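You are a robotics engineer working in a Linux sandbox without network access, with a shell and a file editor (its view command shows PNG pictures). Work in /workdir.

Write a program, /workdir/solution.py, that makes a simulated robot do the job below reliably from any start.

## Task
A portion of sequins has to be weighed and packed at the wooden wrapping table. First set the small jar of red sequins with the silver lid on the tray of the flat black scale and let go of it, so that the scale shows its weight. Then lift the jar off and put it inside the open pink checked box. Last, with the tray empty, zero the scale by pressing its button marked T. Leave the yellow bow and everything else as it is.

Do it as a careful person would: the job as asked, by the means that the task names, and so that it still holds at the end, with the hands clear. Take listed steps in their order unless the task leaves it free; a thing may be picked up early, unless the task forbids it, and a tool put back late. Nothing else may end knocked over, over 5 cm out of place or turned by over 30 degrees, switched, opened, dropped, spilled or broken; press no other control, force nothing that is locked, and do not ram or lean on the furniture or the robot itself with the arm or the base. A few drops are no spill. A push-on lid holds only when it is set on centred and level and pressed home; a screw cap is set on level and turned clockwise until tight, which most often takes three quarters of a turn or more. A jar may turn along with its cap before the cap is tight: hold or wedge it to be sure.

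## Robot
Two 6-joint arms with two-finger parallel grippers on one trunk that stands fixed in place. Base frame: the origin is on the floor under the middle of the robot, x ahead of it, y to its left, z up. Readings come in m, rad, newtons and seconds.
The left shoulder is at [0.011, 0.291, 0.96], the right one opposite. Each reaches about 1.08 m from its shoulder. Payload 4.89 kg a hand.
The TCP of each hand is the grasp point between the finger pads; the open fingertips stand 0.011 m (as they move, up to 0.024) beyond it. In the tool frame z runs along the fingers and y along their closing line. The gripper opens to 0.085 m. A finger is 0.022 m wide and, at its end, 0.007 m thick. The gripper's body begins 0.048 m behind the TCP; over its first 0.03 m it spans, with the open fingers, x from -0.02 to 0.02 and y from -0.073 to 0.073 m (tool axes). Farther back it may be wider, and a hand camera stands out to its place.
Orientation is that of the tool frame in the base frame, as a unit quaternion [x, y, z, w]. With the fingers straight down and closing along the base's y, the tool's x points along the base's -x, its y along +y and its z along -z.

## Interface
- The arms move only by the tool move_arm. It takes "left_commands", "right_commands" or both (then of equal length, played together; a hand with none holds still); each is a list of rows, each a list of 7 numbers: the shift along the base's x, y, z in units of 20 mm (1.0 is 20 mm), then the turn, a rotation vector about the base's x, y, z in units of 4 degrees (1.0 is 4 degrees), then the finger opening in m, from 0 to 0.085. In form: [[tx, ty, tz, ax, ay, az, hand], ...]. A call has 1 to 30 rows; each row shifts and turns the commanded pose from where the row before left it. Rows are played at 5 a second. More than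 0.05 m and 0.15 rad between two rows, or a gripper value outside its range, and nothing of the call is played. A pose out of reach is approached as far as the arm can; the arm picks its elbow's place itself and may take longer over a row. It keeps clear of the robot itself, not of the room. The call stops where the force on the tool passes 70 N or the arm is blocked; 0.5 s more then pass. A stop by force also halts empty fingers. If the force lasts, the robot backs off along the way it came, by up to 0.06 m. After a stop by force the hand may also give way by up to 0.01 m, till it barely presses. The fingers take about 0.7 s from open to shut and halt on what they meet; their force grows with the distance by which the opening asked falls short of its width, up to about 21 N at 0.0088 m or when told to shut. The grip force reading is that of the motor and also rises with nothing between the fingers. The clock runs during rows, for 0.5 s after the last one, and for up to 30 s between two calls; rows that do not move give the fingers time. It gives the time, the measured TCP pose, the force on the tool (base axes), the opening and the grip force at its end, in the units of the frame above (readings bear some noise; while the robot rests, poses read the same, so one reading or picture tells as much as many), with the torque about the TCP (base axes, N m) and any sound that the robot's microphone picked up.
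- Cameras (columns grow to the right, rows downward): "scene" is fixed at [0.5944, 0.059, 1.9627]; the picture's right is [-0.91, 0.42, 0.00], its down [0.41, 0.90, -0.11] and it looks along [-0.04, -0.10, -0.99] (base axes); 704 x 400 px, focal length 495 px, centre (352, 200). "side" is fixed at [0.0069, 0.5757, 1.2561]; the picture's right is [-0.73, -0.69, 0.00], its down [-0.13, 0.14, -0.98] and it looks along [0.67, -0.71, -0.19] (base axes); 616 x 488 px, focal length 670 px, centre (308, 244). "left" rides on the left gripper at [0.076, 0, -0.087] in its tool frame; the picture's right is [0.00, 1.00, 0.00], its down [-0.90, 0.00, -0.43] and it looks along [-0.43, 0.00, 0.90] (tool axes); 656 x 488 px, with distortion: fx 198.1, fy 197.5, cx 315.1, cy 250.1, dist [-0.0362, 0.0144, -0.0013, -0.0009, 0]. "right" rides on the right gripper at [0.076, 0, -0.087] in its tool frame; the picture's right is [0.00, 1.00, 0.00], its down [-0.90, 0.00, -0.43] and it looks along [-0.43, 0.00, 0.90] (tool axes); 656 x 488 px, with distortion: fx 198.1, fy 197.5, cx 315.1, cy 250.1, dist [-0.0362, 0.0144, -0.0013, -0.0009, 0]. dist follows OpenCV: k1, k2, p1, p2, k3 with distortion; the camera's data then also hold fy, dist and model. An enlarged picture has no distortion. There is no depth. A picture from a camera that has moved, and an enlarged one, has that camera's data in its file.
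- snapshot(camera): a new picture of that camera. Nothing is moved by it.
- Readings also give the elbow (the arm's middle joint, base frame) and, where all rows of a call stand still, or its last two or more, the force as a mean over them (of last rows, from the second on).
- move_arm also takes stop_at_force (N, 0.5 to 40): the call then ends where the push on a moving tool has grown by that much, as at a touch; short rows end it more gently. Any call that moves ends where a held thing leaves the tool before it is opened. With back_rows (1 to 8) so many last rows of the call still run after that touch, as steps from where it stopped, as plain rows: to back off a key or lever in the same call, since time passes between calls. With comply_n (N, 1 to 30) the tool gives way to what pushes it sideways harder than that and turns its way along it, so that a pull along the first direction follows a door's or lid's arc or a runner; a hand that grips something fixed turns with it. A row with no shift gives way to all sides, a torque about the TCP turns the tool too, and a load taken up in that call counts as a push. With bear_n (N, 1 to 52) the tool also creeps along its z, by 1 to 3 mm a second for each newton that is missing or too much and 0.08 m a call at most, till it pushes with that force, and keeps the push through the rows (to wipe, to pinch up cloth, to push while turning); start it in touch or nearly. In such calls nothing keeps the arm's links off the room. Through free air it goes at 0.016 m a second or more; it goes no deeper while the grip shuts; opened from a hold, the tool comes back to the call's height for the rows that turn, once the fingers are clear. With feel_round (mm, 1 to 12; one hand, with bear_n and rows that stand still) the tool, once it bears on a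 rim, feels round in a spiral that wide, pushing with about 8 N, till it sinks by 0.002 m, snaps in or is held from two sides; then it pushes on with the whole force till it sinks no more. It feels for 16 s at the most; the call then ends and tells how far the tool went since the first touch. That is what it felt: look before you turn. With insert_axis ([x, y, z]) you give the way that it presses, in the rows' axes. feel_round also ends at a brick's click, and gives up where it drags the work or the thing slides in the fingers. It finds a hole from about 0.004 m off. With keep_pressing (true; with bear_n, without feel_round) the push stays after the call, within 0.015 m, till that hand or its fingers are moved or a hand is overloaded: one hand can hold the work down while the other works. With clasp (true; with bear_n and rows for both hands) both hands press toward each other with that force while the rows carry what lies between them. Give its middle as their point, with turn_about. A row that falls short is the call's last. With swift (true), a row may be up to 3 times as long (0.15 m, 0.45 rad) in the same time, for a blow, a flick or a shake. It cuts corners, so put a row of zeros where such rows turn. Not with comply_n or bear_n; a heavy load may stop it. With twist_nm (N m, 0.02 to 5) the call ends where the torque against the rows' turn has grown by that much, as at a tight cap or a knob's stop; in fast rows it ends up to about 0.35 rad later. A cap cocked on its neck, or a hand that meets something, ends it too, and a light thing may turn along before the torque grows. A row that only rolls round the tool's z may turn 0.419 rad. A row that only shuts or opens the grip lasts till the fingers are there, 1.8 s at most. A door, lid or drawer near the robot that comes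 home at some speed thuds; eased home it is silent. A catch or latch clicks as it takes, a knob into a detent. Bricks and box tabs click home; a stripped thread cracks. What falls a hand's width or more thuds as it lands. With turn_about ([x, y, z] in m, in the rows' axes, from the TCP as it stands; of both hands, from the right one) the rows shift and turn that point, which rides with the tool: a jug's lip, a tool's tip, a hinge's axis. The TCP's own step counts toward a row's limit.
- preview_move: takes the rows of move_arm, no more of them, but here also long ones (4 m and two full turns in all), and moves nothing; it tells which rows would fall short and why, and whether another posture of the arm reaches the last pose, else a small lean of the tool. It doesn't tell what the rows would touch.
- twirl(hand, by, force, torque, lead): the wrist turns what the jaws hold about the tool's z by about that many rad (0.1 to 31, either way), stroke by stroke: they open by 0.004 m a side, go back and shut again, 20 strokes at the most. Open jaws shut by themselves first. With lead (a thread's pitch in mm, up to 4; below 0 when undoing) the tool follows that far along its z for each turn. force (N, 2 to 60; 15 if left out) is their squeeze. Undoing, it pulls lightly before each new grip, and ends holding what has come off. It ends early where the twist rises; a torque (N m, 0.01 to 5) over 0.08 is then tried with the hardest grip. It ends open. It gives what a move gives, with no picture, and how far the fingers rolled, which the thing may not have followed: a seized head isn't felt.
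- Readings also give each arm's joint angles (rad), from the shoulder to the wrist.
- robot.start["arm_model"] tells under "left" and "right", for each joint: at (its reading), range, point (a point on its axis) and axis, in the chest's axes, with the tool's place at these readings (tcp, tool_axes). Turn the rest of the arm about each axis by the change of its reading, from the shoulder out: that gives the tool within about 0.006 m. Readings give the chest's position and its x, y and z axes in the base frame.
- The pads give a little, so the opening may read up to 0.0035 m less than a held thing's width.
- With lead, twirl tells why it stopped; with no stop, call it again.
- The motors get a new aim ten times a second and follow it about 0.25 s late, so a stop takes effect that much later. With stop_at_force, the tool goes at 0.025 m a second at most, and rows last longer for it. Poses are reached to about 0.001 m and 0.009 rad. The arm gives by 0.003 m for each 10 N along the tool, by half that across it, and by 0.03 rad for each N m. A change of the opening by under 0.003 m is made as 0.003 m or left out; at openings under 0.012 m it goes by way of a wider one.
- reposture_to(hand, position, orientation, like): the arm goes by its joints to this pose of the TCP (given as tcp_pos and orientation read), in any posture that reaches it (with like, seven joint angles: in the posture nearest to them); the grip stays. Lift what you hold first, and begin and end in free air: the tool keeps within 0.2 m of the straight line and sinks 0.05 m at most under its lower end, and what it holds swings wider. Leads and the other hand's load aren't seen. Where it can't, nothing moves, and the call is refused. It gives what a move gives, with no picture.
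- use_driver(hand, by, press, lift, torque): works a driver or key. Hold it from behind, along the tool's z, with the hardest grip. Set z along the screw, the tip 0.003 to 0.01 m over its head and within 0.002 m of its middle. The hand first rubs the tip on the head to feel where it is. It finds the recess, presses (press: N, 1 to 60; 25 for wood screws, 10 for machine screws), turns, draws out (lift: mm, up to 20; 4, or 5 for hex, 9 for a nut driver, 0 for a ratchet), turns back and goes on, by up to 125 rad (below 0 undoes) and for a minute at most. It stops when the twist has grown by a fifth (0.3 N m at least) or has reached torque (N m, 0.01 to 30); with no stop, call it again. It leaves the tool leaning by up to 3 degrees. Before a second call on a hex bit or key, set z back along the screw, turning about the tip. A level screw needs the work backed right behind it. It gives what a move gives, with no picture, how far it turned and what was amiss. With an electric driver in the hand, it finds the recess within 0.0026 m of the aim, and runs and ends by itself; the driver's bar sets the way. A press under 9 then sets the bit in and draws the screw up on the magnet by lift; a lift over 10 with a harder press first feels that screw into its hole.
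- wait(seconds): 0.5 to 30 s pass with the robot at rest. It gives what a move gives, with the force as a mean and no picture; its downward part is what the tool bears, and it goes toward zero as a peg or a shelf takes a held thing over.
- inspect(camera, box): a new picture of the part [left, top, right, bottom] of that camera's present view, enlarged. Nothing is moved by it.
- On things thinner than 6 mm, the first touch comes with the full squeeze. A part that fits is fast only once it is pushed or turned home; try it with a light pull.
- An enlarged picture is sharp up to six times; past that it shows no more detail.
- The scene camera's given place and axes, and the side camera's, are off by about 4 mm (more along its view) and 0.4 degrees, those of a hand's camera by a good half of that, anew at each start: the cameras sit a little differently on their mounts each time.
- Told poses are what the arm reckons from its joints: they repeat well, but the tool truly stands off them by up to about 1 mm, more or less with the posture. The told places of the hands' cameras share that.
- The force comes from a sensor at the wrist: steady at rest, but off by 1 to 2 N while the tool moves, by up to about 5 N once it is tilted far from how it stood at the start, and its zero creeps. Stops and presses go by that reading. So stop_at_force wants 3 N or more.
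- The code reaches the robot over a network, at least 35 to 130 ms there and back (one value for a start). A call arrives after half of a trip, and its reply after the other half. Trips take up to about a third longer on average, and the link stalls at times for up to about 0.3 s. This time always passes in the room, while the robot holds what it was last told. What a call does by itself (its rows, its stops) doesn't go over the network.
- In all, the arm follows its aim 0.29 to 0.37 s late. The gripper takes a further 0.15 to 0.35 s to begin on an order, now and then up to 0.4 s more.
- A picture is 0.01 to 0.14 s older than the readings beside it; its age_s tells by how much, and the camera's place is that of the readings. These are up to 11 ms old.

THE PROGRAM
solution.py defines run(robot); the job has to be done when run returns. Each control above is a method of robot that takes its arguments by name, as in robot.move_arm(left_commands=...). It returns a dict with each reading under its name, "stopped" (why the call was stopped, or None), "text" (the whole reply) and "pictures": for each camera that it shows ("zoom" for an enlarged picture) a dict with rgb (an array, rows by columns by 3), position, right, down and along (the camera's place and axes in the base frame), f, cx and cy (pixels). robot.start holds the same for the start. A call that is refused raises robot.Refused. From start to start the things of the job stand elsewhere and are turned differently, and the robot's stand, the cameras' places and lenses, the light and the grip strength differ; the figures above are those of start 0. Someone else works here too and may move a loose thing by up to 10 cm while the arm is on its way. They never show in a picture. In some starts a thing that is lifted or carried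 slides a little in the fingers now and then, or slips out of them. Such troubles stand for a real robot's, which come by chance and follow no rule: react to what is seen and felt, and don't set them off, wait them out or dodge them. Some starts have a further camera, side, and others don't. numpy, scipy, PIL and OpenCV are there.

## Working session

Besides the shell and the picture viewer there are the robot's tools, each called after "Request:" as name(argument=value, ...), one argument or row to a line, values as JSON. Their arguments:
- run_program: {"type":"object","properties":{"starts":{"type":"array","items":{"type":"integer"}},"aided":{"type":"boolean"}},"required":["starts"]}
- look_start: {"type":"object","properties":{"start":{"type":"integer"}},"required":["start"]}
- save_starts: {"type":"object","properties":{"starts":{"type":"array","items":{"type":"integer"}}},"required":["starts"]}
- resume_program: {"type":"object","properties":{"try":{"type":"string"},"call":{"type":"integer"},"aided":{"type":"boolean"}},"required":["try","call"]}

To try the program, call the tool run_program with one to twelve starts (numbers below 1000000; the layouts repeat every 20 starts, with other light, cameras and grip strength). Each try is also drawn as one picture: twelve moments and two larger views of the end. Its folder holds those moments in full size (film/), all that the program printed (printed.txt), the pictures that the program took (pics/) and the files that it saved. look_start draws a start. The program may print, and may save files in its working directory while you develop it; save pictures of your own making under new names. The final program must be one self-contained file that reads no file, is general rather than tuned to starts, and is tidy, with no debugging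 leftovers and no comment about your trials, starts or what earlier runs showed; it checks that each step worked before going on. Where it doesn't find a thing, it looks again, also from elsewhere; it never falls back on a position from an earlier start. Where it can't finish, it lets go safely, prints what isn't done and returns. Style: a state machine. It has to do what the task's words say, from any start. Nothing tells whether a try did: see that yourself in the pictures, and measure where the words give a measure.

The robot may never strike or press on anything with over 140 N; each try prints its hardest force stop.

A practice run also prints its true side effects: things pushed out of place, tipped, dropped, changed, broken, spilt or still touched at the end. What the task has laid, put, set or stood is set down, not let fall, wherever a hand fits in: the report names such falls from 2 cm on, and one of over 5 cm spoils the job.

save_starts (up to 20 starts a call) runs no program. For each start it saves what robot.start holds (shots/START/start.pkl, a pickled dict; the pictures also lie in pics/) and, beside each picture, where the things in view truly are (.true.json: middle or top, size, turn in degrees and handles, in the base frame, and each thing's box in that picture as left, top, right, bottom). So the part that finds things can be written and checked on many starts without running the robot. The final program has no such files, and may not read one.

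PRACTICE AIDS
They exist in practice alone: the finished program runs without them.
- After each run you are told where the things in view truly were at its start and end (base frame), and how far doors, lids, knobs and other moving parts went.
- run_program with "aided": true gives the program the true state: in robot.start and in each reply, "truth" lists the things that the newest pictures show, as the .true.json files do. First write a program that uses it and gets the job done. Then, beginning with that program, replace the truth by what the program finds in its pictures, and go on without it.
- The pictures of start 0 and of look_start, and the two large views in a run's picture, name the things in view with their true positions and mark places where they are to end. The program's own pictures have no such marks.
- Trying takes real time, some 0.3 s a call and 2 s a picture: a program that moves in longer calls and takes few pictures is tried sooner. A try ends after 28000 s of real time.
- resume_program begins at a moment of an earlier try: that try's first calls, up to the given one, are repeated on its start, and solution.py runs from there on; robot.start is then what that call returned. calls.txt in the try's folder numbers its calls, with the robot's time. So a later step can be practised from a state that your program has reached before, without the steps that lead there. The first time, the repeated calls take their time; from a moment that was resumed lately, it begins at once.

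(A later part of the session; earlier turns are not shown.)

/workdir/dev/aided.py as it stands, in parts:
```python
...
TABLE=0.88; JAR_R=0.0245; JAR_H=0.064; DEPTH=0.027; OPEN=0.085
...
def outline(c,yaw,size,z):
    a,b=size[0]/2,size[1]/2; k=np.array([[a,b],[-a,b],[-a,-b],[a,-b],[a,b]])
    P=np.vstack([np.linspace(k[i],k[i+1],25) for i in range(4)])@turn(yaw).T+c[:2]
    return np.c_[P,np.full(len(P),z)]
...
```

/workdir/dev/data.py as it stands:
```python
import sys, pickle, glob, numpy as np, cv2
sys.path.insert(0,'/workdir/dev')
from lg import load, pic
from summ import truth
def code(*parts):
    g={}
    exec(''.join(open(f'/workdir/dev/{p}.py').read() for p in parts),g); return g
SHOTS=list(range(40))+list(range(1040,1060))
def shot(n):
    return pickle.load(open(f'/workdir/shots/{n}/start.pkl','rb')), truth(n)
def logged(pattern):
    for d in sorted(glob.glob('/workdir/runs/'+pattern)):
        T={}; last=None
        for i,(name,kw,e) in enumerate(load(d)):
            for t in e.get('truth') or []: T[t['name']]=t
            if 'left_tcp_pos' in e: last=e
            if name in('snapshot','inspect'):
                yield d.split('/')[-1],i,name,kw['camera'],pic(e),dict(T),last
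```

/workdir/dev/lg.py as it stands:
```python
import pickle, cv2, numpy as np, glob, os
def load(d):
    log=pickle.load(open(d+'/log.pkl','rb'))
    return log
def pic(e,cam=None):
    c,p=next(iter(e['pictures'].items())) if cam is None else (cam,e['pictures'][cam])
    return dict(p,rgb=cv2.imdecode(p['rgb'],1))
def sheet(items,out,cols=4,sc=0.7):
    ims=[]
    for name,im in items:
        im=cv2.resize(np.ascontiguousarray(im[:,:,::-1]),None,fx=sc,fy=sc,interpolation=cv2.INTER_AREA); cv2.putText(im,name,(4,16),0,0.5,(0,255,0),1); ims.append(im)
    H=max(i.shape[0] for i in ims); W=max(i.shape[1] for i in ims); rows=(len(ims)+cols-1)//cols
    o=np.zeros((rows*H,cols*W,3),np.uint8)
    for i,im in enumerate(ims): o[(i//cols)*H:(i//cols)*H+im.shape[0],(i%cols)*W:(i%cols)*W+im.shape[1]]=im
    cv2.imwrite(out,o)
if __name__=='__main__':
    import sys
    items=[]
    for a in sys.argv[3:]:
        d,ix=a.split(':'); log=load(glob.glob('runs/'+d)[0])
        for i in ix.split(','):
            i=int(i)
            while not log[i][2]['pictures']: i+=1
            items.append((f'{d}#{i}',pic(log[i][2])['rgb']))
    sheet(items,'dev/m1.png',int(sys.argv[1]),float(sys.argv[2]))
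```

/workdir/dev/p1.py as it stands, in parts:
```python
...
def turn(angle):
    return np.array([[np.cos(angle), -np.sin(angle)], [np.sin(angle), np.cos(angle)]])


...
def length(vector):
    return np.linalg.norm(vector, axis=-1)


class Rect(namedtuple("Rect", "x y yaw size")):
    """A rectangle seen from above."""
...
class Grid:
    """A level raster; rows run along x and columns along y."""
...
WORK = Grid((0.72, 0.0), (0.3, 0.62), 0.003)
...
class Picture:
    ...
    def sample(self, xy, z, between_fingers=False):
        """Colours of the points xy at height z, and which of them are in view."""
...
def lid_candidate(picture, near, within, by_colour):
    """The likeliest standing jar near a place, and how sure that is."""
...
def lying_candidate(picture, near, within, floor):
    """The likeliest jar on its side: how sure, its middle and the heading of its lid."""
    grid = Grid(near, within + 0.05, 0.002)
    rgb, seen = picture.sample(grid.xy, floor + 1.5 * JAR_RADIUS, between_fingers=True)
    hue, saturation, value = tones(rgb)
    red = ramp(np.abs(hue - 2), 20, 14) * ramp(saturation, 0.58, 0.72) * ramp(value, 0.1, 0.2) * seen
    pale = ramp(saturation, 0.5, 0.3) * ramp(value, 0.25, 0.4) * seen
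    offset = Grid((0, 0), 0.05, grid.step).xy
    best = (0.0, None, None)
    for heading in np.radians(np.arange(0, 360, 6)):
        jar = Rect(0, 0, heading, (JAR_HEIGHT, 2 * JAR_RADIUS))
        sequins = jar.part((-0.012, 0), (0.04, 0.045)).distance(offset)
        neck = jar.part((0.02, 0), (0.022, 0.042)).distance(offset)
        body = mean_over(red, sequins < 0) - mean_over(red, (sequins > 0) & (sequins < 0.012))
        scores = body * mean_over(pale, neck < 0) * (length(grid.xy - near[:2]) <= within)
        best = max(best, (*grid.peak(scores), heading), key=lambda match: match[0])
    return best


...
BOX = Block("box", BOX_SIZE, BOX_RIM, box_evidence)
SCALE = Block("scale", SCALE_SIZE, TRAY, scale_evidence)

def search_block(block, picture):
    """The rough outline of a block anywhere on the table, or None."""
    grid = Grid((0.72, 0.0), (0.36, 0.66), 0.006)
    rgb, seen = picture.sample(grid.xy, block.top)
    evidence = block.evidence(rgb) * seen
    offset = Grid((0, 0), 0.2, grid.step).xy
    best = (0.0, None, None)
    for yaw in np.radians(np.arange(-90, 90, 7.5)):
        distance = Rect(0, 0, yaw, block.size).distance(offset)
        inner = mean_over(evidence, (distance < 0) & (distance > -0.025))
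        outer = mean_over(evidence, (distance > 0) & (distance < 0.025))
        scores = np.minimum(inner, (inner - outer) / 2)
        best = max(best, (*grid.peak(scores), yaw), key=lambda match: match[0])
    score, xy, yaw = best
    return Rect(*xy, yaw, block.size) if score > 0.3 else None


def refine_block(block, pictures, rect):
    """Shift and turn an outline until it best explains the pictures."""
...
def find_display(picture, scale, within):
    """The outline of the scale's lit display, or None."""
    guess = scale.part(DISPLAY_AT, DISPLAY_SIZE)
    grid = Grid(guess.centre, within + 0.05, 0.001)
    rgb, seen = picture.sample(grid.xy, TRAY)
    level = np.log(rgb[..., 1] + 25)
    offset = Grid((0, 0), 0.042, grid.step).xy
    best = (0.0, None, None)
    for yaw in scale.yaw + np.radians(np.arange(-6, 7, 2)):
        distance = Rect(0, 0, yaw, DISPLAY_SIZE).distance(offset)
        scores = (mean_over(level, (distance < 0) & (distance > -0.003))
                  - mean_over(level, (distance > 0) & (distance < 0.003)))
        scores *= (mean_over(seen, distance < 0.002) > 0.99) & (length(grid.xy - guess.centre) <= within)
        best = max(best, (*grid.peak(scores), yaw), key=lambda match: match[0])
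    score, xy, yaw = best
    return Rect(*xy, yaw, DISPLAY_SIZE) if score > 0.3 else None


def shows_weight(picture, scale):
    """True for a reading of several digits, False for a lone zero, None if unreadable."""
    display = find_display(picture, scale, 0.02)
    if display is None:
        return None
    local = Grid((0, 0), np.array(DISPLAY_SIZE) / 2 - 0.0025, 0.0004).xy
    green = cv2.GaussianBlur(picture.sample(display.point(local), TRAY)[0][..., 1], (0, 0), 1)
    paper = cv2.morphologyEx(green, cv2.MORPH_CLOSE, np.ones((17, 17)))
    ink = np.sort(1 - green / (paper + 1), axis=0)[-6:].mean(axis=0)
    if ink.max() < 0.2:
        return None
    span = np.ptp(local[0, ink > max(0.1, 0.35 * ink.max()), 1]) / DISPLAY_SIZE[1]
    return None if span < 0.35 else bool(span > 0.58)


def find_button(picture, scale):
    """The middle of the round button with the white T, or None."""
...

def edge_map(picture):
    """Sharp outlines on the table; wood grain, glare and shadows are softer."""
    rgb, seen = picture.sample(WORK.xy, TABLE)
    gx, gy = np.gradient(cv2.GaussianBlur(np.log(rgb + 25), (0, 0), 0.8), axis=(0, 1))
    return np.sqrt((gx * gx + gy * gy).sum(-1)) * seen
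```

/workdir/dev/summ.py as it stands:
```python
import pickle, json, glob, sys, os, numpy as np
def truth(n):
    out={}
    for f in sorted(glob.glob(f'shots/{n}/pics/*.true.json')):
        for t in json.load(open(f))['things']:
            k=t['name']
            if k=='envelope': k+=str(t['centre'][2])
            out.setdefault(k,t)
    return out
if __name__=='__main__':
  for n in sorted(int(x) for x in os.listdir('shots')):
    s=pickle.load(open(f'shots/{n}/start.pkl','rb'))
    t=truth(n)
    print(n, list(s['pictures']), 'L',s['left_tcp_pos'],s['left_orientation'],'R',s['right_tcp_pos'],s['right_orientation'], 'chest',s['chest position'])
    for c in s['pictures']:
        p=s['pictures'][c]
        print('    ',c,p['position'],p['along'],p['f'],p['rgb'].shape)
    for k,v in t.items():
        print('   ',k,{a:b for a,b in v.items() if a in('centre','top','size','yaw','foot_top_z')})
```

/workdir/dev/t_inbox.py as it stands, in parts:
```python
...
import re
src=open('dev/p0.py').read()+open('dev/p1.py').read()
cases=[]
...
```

View /workdir/dev/m1.png

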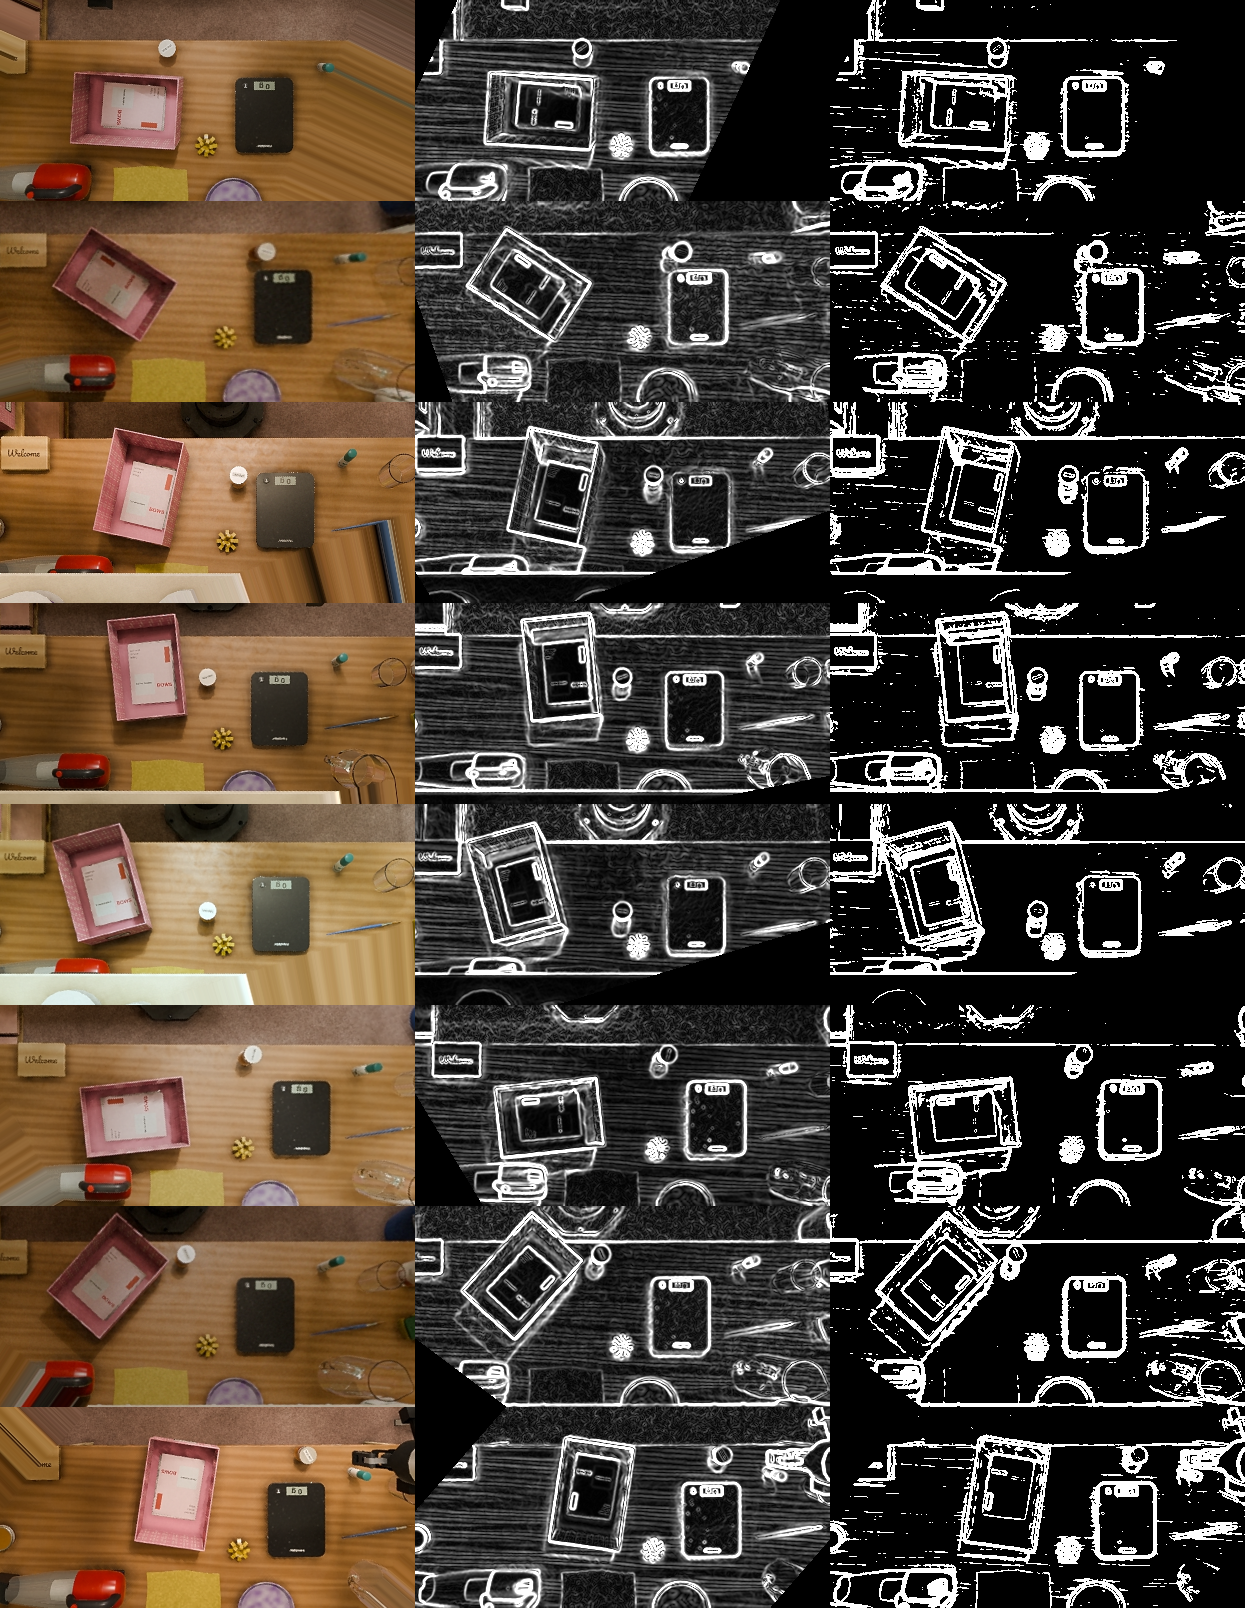

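```bash
cd /workdir && python3 - <<'E'
s=open('dev/p1.py').read()
a=s.index('def edge_map')
s=s[:a]+'''def find_front(picture):
    """The x of the table's near edge."""
    rgb, _ = picture.sample(WORK.xy, TABLE)
    profile = np.median(np.log(rgb[:, 60:-60] + 25), axis=1)
    jumps = length(profile[2:] - profile[:-2])
    xs = WORK.xy[1:-1, 0, 0]
    return float(xs[np.argmax(jumps * (xs < 0.62))])


def find_clutter(picture):
    """Outlines of whatever stands out from the wood; grain, glare and shadows do not."""
    rgb, seen = picture.sample(WORK.xy, TABLE)
    level = np.log(np.maximum(rgb, cv2.medianBlur(np.uint8(rgb), 51)) + 25)
    gx, gy = np.gradient(cv2.GaussianBlur(level, (0, 0), 0.8), axis=(0, 1))
    return (np.sqrt((gx * gx + gy * gy).sum(-1)) > 0.12) & seen


'''
s=s.replace('''def search_block(block, picture):
    """The rough outline of a block anywhere on the table, or None."""
    grid = Grid((0.72, 0.0), (0.36, 0.66), 0.006)''','''def search_block(block, picture, front):
    """The rough outline of a block anywhere on the table, or None."""
    grid = Grid(WORK.xy.mean(axis=(0, 1)), (0.36, 0.66), 0.006)''')
s=s.replace("scores = np.minimum(inner, (inner - outer) / 2)","scores = np.minimum(inner + 0.15, (inner - outer) / 2) * (grid.xy[..., 0] > front + 0.03)")
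s=s.replace('''    """The outline of the scale's lit display, or None."""''','''    """The best match for the scale's lit display: its contrast and its outline."""''')
s=s.replace('''    return Rect(*xy, yaw, DISPLAY_SIZE) if score > 0.3 else None''','''    return score, Rect(*xy, yaw, DISPLAY_SIZE)''')
s=s.replace('''    best = (0.0, None, None)
    for yaw in scale.yaw +''','''    best = (0.0, guess.centre, guess.yaw)
    for yaw in scale.yaw +''')
s=s.replace('''    display = find_display(picture, scale, 0.02)
    if display is None:''','''    contrast, display = find_display(picture, scale, 0.02)
    if contrast < 0.3:''')
open('dev/p1.py','w').write(s)
E
cat > dev/t_rest.py <<'E'
from data import *
g=code('p0','p1'); globals().update(g)
ims=[]
for n in SHOTS:
    s,T=shot(n); P=Picture(s['pictures']['scene']); S=Rect(0.75,T['postal scale pan']['top'][1],0,SCALE_SIZE)
    f=find_front(P)
    b=search_block(BOX,P,f); sc=search_block(SCALE,P,f)
    if b is None or sc is None: print(n,'none',b,sc); continue
    sc=refine_block(SCALE,[P],sc)
    d=find_display(P,sc,0.02); d2=find_display(P,sc._replace(yaw=sc.yaw+np.pi),0.02)
    print(n,'f%.3f'%f,'%.0f'%(1e3*length(sc.centre-S.centre)),'%.2f/%.2f'%(d[0],d2[0]),end=' | ' if n%5!=4 else '\n')
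    if n in (0,2,3,9,13,14,17,1047,18,7,1054,26):
        ims.append(np.hstack([P.sample(WORK.xy,TABLE)[0],np.dstack([find_clutter(P)*255]*3)]))
cv2.imwrite('dev/m1.png',np.uint8(np.hstack([np.vstack(ims[:6]),np.vstack(ims[6:])])[:,:,::-1]))
for d,i,name,cam,p,T,last in logged('006*'):
    if cam=='side': continue
    P=Picture(p,cam!='scene' and name!='inspect'); j=T['sequin jar']
    pan=T['postal scale pan']; yaw=np.radians(pan['yaw']+90); S=Rect(*(np.array(pan['top'][:2])-turn(yaw)@TRAY_AT),yaw,SCALE_SIZE)
    if name=='inspect':
        bt=find_button(P,S)
        print(d[4:],i,cam,'on' if j['centre'][2]>0.92 and j['centre'][1]>0.1 else 'off',shows_weight(P,S),'%.2f'%find_display(P,S,0.02)[0],None if bt is None else ((bt-T['postal scale tare button']['centre'][:2])*1e3).round(0),end=' | ')
    if j['tilt']>80 and j['centre'][2]<0.925 and (cam=='scene' or last[cam+'_opening']>0.08):
        l=lying_candidate(P,np.array(j['centre']),0.15,j['centre'][2]-0.0235)
        print('\n   lying',i,cam,name,'%.2f'%l[0],((l[1]-j['centre'][:2])*1e3).round(0),round(np.degrees(l[2])),j['yaw'],'lid %.2f'%lid_candidate(P,np.array(j['centre']),0.15,cam=='scene')[0])
E
python3 dev/t_rest.py
```

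```text
0 f0.540 11 0.75/0.35 | 1 f0.522 8 0.74/0.38 | 2 f0.516 16 0.41/0.26 | 3 f0.528 12 0.42/0.34 | 4 f0.525 9 0.66/0.28
5 f0.534 6 0.90/0.32 | 6 f0.534 7 0.57/0.28 | 7 f0.510 17 0.67/0.26 | 8 f0.528 3 0.48/0.28 | 9 f0.519 13 0.72/0.25
10 f0.486 10 0.53/0.23 | 11 f0.537 14 0.69/0.28 | 12 f0.528 5 0.80/0.31 | 13 f0.534 5 0.40/0.28 | 14 f0.537 8 0.56/0.24
15 f0.528 5 0.78/0.30 | 16 f0.525 7 0.73/0.30 | 17 f0.531 4 0.33/0.25 | 18 f0.534 0 0.55/0.23 | 19 f0.528 2 0.58/0.32
20 f0.525 8 0.70/0.25 | 21 f0.528 10 0.64/0.28 | 22 f0.534 4 0.73/0.29 | 23 f0.528 7 0.47/0.24 | 24 f0.528 7 0.69/0.32
25 f0.531 9 0.58/0.29 | 26 f0.525 9 0.51/0.23 | 27 f0.534 9 0.58/0.27 | 28 f0.525 8 0.59/0.24 | 29 f0.537 6 0.63/0.23
30 f0.531 4 0.30/0.23 | 31 f0.531 5 0.64/0.31 | 32 f0.534 3 0.57/0.23 | 33 f0.537 2 0.53/0.22 | 34 f0.525 9 0.57/0.23
35 f0.519 10 0.67/0.33 | 36 f0.525 8 0.37/0.20 | 37 f0.528 2 0.51/0.22 | 38 f0.534 5 0.71/0.27 | 39 f0.537 10 0.34/0.28
1040 f0.522 8 0.61/0.33 | 1041 f0.525 3 0.43/0.22 | 1042 f0.537 9 0.65/0.26 | 1043 f0.531 12 0.57/0.30 | 1044 f0.519 8 0.48/0.20
1045 f0.528 6 0.50/0.26 | 1046 f0.540 10 0.62/0.25 | 1047 f0.540 10 0.82/0.31 | 1048 f0.543 13 0.55/0.31 | 1049 f0.525 4 0.56/0.24
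1050 f0.531 2 0.72/0.29 | 1051 f0.522 8 0.61/0.26 | 1052 f0.522 9 0.67/0.32 | 1053 f0.525 4 0.68/0.27 | 1054 f0.525 12 0.70/0.24
1055 f0.531 4 0.61/0.31 | 1056 f0.537 9 0.64/0.27 | 1057 f0.534 6 0.77/0.27 | 1058 f0.522 9 0.52/0.22 | 1059 f0.534 5 0.48/0.23
start1 26 scene on True 1.07 [-4.  6.] | start1 59 scene off None 0.00 None | start1 62 left off False 0.82 [-1. -0.] | start1 65 left off False 0.87 [-1. -0.] | start1 70 left off False 0.82 [-1. -0.] | start1 72 scene off False 1.02 [-4.  6.] | start14 26 scene on True 0.96 [9. 4.] | start14 59 scene off None 0.00 None | start14 62 left off False 0.89 [-1. -0.] | start14 65 left off False 1.05 [-2. -0.] | start14 70 left off False 0.99 [-1.  0.] | start14 72 scene off False 0.89 [9. 4.] | start16 26 scene on True 1.02 [-4.  5.] | start16 86 scene off None 0.00 None | start16 89 left off False 1.07 [-1.  0.] | start16 92 left off False 1.10 [-1.  0.] | start16 97 left off False 1.09 [-1.  0.] | start16 99 scene off False 0.93 [-4.  5.] | start2 26 scene on True 1.00 [-12.  -2.] | start2 58 scene off None 0.00 None | start2 61 left off False 0.83 [0. 1.] | start2 64 left off False 0.77 [1. 1.] | start2 69 left off False 0.86 [0. 1.] | start2 71 scene off False 0.96 [-12.  -2.] | 
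   lying 21 left snapshot 0.63 [0. 6.] 72 -20.0 lid 0.25

   lying 23 left snapshot 0.61 [-2.  4.] 72 -20.0 lid 0.31

   lying 25 scene snapshot 0.45 [-4. 10.] 72 -20.0 lid 0.25
start3 26 scene on None 0.08 None | 
   lying 26 scene inspect 0.16 [-6. 12.] 72 -20.0 lid 0.25

   lying 27 scene snapshot 0.45 [-4. 10.] 72 -20.0 lid 0.27

   lying 29 scene snapshot 0.09 [4. 6.] 108 -20.0 lid 0.13

   lying 30 left snapshot 0.58 [0. 2.] 72 -20.0 lid 0.29

   lying 32 left snapshot 0.59 [-2.  4.] 72 -20.0 lid 0.23

   lying 34 left snapshot 0.61 [-2.  4.] 72 -20.0 lid 0.17

   lying 51 left snapshot 0.30 [-4.  4.] 192 110.0 lid 0.28

   lying 53 left snapshot 0.74 [-2.  2.] 198 110.0 lid 0.22

   lying 55 scene snapshot 0.79 [ 4. 28.] 108 110.0 lid 0.17

   lying 57 scene snapshot 0.65 [ 2. 26.] 114 110.0 lid 0.10
start3 58 scene off None 0.00 None | 
   lying 58 scene inspect 0.72 [ 4. 28.] 108 110.0 lid 0.12
start3 61 left off False 1.02 [3. 3.] | start3 64 left off False 0.99 [3. 3.] | start3 69 left off False 1.04 [3. 3.] | start3 71 scene off False 0.62 None | Traceback (most recent call last):
  File "/workdir/dev/t_rest.py", line 24, in <module>
    print('\n   lying',i,cam,name,'%.2f'%l[0],((l[1]-j['centre'][:2])*1e3).round(0),round(np.degrees(l[2])),j['yaw'],'lid %.2f'%lid_candidate(P,np.array(j['centre']),0.15,cam=='scene')[0])
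                                                ~~~~^~~~~~~~~~~~~~~~
TypeError: unsupported operand type(s) for -: 'NoneType' and 'list'
```

View /workdir/dev/m1.png

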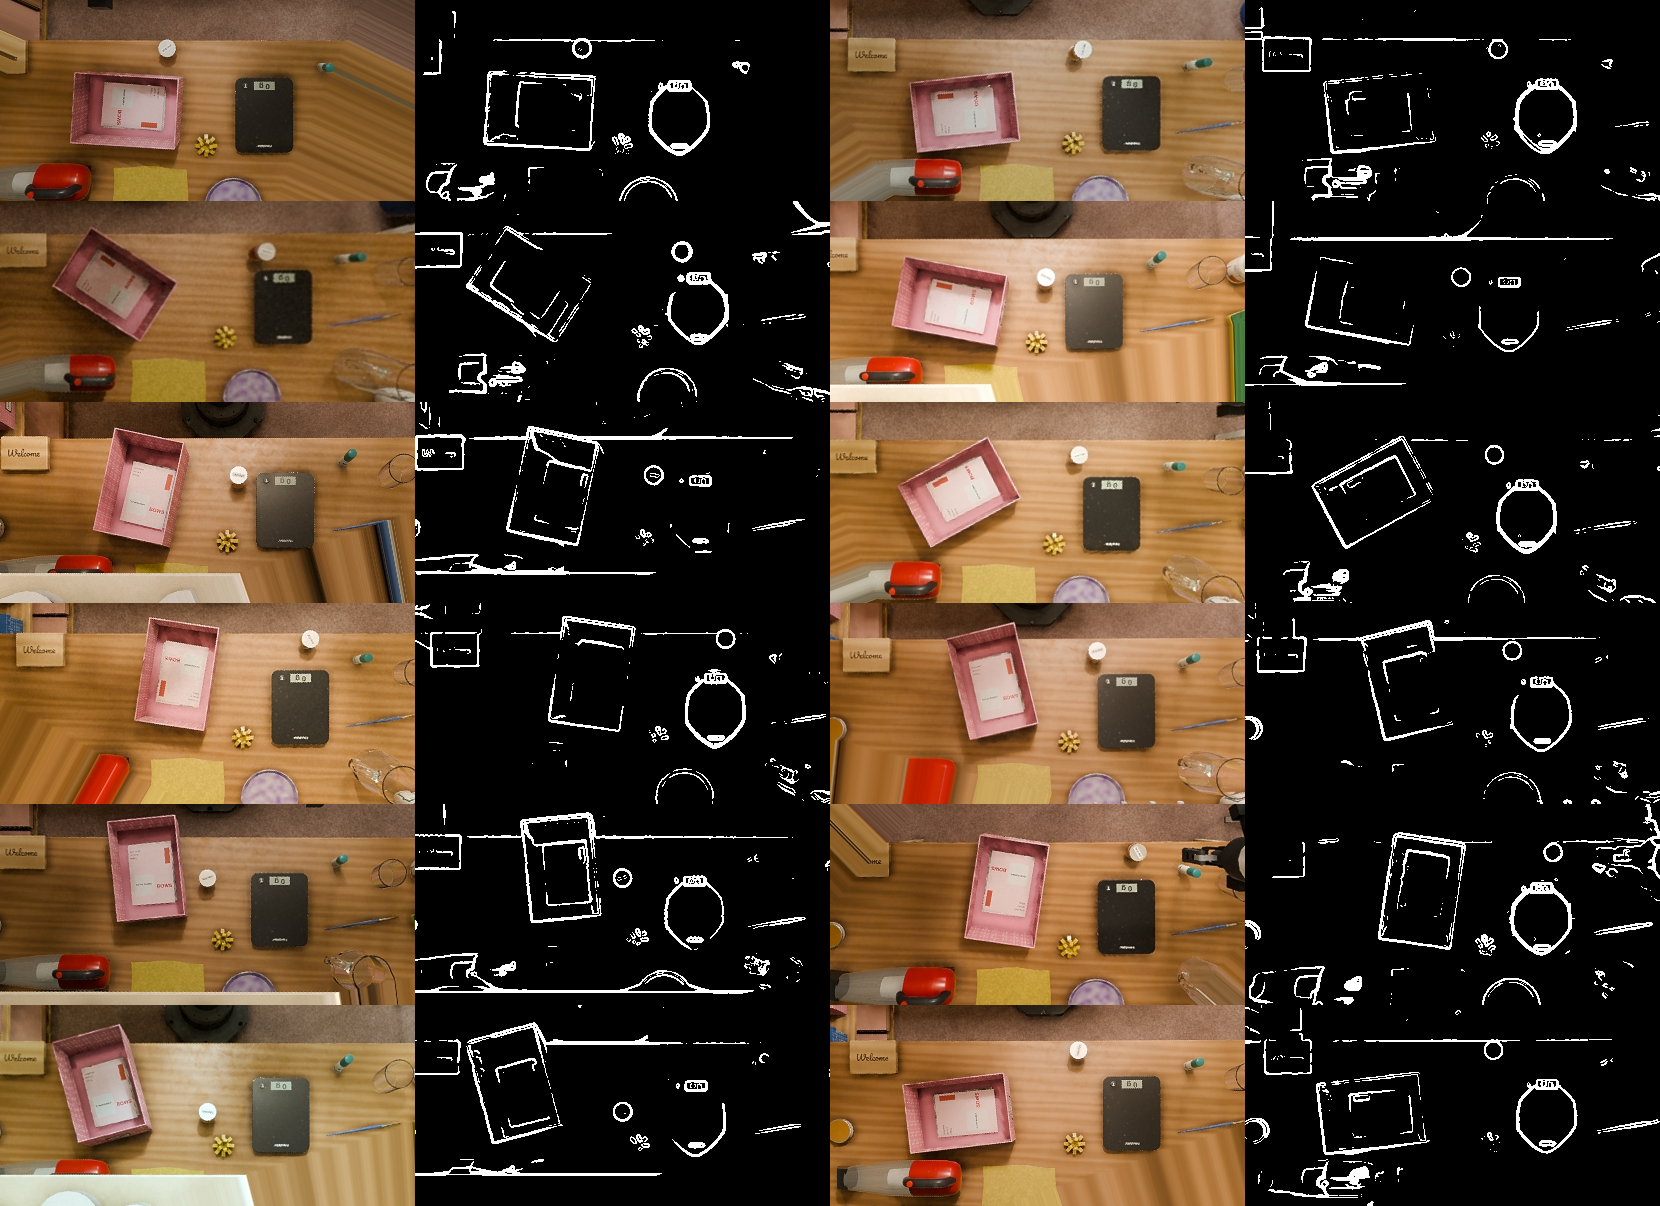

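```bash
cd /workdir && python3 - <<'E'
s=open('dev/p1.py').read()
a=s.index('def find_front')
s=s[:a]+'''def sharpness(rgb):
    gx, gy = np.gradient(cv2.GaussianBlur(np.log(rgb + 25), (0, 0), 0.8), axis=(0, 1))
    return np.sqrt((gx * gx + gy * gy).sum(-1))


def grow(mask, by):
    return cv2.distanceTransform(np.uint8(~mask), cv2.DIST_L2, 5) * WORK.step <= by


def find_front(picture):
    """The x of the table's near edge, where the floor's dull brown turns to wood."""
    rgb, _ = picture.sample(WORK.xy, TABLE)
    yellow = np.log((rgb[..., 1] + 25) ** 2 / (rgb[..., 2] + 25))
    jumps = np.median((yellow[3:] - yellow[:-3])[:, 60:-60], axis=1)
    xs = WORK.xy[2:-1, 0, 0]
    return float(xs[np.argmax(jumps * (xs < 0.62))])


def find_clutter(picture):
    """Outlines of whatever stands out from the wood; grain, glare and shadows do not."""
    rgb, seen = picture.sample(WORK.xy, TABLE)
    lighter = sharpness(np.maximum(rgb, cv2.medianBlur(np.uint8(rgb), 51))) > 0.09
    return (sharpness(rgb) > 0.17) & grow(lighter, 0.012) & ~grow(~seen, 0.01)


'''
open('dev/p1.py','w').write(s)
E
cat > dev/t_rest.py <<'E'
from data import *
g=code('p0','p1'); globals().update(g)
ims=[];fs=[]
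for n in SHOTS:
    s,T=shot(n); P=Picture(s['pictures']['scene'])
    a,lid=lid_candidate(P,np.array(T['sequin jar']['centre'][:2]),0.03,True)
    fs.append(find_front(P)-(lid[0]-T['sequin jar']['centre'][0]))
    if n in (0,2,3,9,13,14,17,1047,18,7,10,26):
        ims.append(np.hstack([P.sample(WORK.xy,TABLE)[0],np.dstack([find_clutter(P)*255]*3)]))
print(np.round(fs,3))
cv2.imwrite('dev/m1.png',np.uint8(np.hstack([np.vstack(ims[:6]),np.vstack(ims[6:])])[:,:,::-1]))
E
python3 dev/t_rest.py; python3 - <<'E'
import pickle,numpy as np
s=pickle.load(open('/workdir/shots/0/start.pkl','rb'))
for h in('left','right'):
    m=s['arm_model'][h]; print({k:np.round(v,3).tolist() for k,v in m.items() if k!='tool_axes'})
print([k for k in s])
E
```

```text
[0.53  0.53  0.531 0.529 0.528 0.53  0.527 0.528 0.534 0.53  0.529 0.531
 0.53  0.53  0.528 0.529 0.528 0.529 0.531 0.532 0.53  0.53  0.53  0.531
 0.529 0.529 0.528 0.532 0.531 0.532 0.527 0.529 0.531 0.533 0.53  0.528
 0.529 0.531 0.528 0.53  0.529 0.527 0.529 0.53  0.53  0.53  0.531 0.532
 0.535 0.527 0.532 0.529 0.529 0.531 0.531 0.53  0.531 0.533 0.531 0.531]Traceback (most recent call last):
  File "<stdin>", line 4, in <module>
    return _wrapfunc(a, 'round', decimals=decimals, out=out)
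    return _wrapit(obj, method, *args, **kwds)
    result = getattr(arr, method)(*args, **kwds)
numpy._core._exceptions._UFuncOutputCastingError: Cannot cast ufunc 'multiply' output from dtype('float64') to dtype('bool') with casting rule 'same_kind'
```

View /workdir/dev/m1.png

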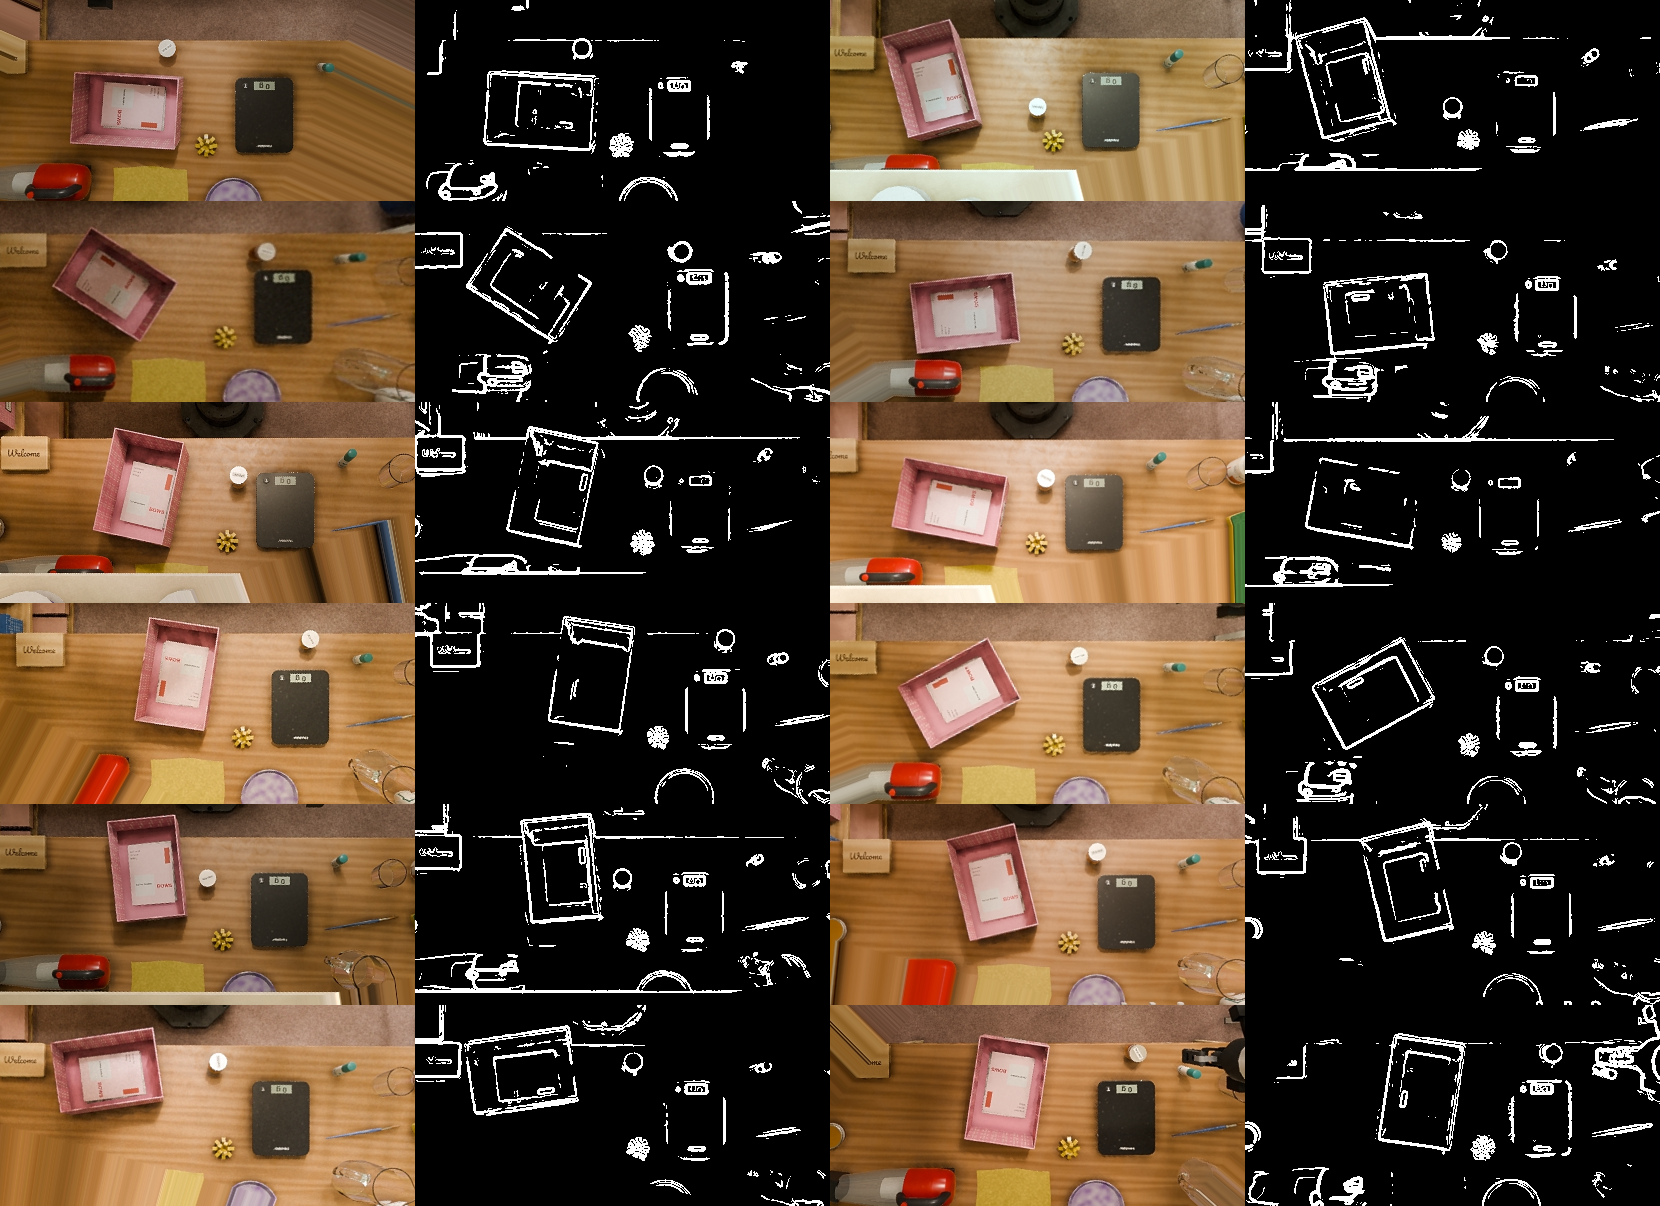

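```bash
cd /workdir && python3 - <<'E'
import pickle,numpy as np
s=pickle.load(open('/workdir/shots/0/start.pkl','rb'))
for h in('left','right'):
    m=s['arm_model'][h]; print({k:v for k,v in m.items() if k!='tool_axes'})
print([k for k in s])
import sys; sys.path.insert(0,'dev')
from lg import load
for d in ('runs/006_start1','runs/006_start16'):
  for n,kw,e in load(d):
    if n=='move_arm' and (e['stopped'] or e.get('heard')): print(kw.get('stop_at_force'),e['left_ft_force'],e['right_ft_force'],e['stopped'],'|',e.get('heard'))
E
```

```text
{'at': [0.3632, -0.22078, 0.0, 1.35263, 1.13115, 1.57062, 0.36268], 'range': [[-2.96706, 2.96706], [-1.65806, 1.95477], [0.0, 0.0], [0.03491, 2.86234], [-1.15192, 4.76475], [-2.96706, 2.96706], [-3.05433, 3.05433]], 'point': [[0.06, 0.42, 0.0], [0.011, 0.291, 0.0], [0.011, 0.291, 0.0], [-0.0295, 0.4465, 0.4147], [0.3022, 0.3205, 0.5813], [0.2571, 0.2018, 0.5813], [0.3505, 0.1663, 0.4813]], 'axis': [[0.0, 0.0, -1.0], [0.3552, 0.9348, 0.0], [0.0, 0.0, 0.0], [0.3552, 0.9348, 0.0], [-0.3552, -0.9348, 0.0], [0.9348, -0.3552, -0.0006], [0.0006, 0.0, 1.0]], 'slides': [False, False, False, False, False, False, False], 'tcp': [0.3504, 0.1663, 0.3392]}
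{'at': [0.29252, -0.10193, 0.0, 1.49295, 1.39103, 1.57115, 0.29252], 'range': [[-2.96706, 2.96706], [-1.65806, 1.95477], [0.0, 0.0], [0.03491, 2.86234], [-1.15192, 4.76475], [-2.96706, 2.96706], [-3.05433, 3.05433]], 'point': [[0.06, -0.42, 0.0], [0.0202, -0.2879, 0.0], [0.0202, -0.2879, 0.0], [0.0166, -0.4258, 0.4228], [0.3859, -0.3146, 0.4929], [0.3493, -0.193, 0.4929], [0.445, -0.1642, 0.3929]], 'axis': [[0.0, 0.0, 1.0], [-0.2883, 0.9575, 0.0], [0.0, 0.0, 0.0], [-0.2883, 0.9575, 0.0], [0.2883, -0.9575, 0.0], [-0.9575, -0.2883, 0.0001], [0.0, -0.0003, -1.0]], 'slides': [False, False, False, False, False, False, False], 'tcp': [0.445, -0.1642, 0.2508]}
['stopped', 'text', 'time', 'left_tcp_pos', 'left_orientation', 'left_ft_force', 'left_moment', 'left_opening', 'left_finger_force', 'left_joint angles', 'left_elbow', 'right_tcp_pos', 'right_orientation', 'right_ft_force', 'right_moment', 'right_opening', 'right_finger_force', 'right_joint angles', 'right_elbow', 'chest position', 'chest axes', 'pictures', 'arm_model']
4 [0.5, -0.3, 0.1] [-0.2, 0.0, -0.1] stopped in row 10 (left hand): the force on the tool changed by as much as was asked; the commanded pose now lies on the row's line, as far along as the tool got | None
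4 [0.6, -0.3, -0.7] [-0.9, -0.5, 2.5] stopped in row 9 (right hand): the force on the tool changed by as much as was asked; the commanded pose now lies on the row's line, as far along as the tool got | None
9 [-0.1, -0.1, 1.8] [0.0, -0.3, -0.2] stopped in row 13 (left hand): the force on the tool changed by as much as was asked; the commanded pose now lies on the row's line, as far along as the tool got | click
4 [0.6, -0.1, 0.5] [0.2, 0.1, 0.2] stopped in row 2 (left hand): the force on the tool changed by as much as was asked; the commanded pose now lies on the row's line, as far along as the tool got | None
None [-0.3, 0.4, 0.1] [1.4, -1.0, -0.2] stopped in row 4 (right hand): the held thing left the tool; the commanded pose is now the measured one | thud
4 [-0.3, 0.7, 0.2] [0.3, 0.4, 1.3] stopped in row 8 (right hand): the force on the tool changed by as much as was asked; the commanded pose now lies on the row's line, as far along as the tool got | None
9 [-0.1, 0.2, 2.2] [0.4, 0.0, -0.4] stopped in row 12 (left hand): the force on the tool changed by as much as was asked; the commanded pose now lies on the row's line, as far along as the tool got | click
```

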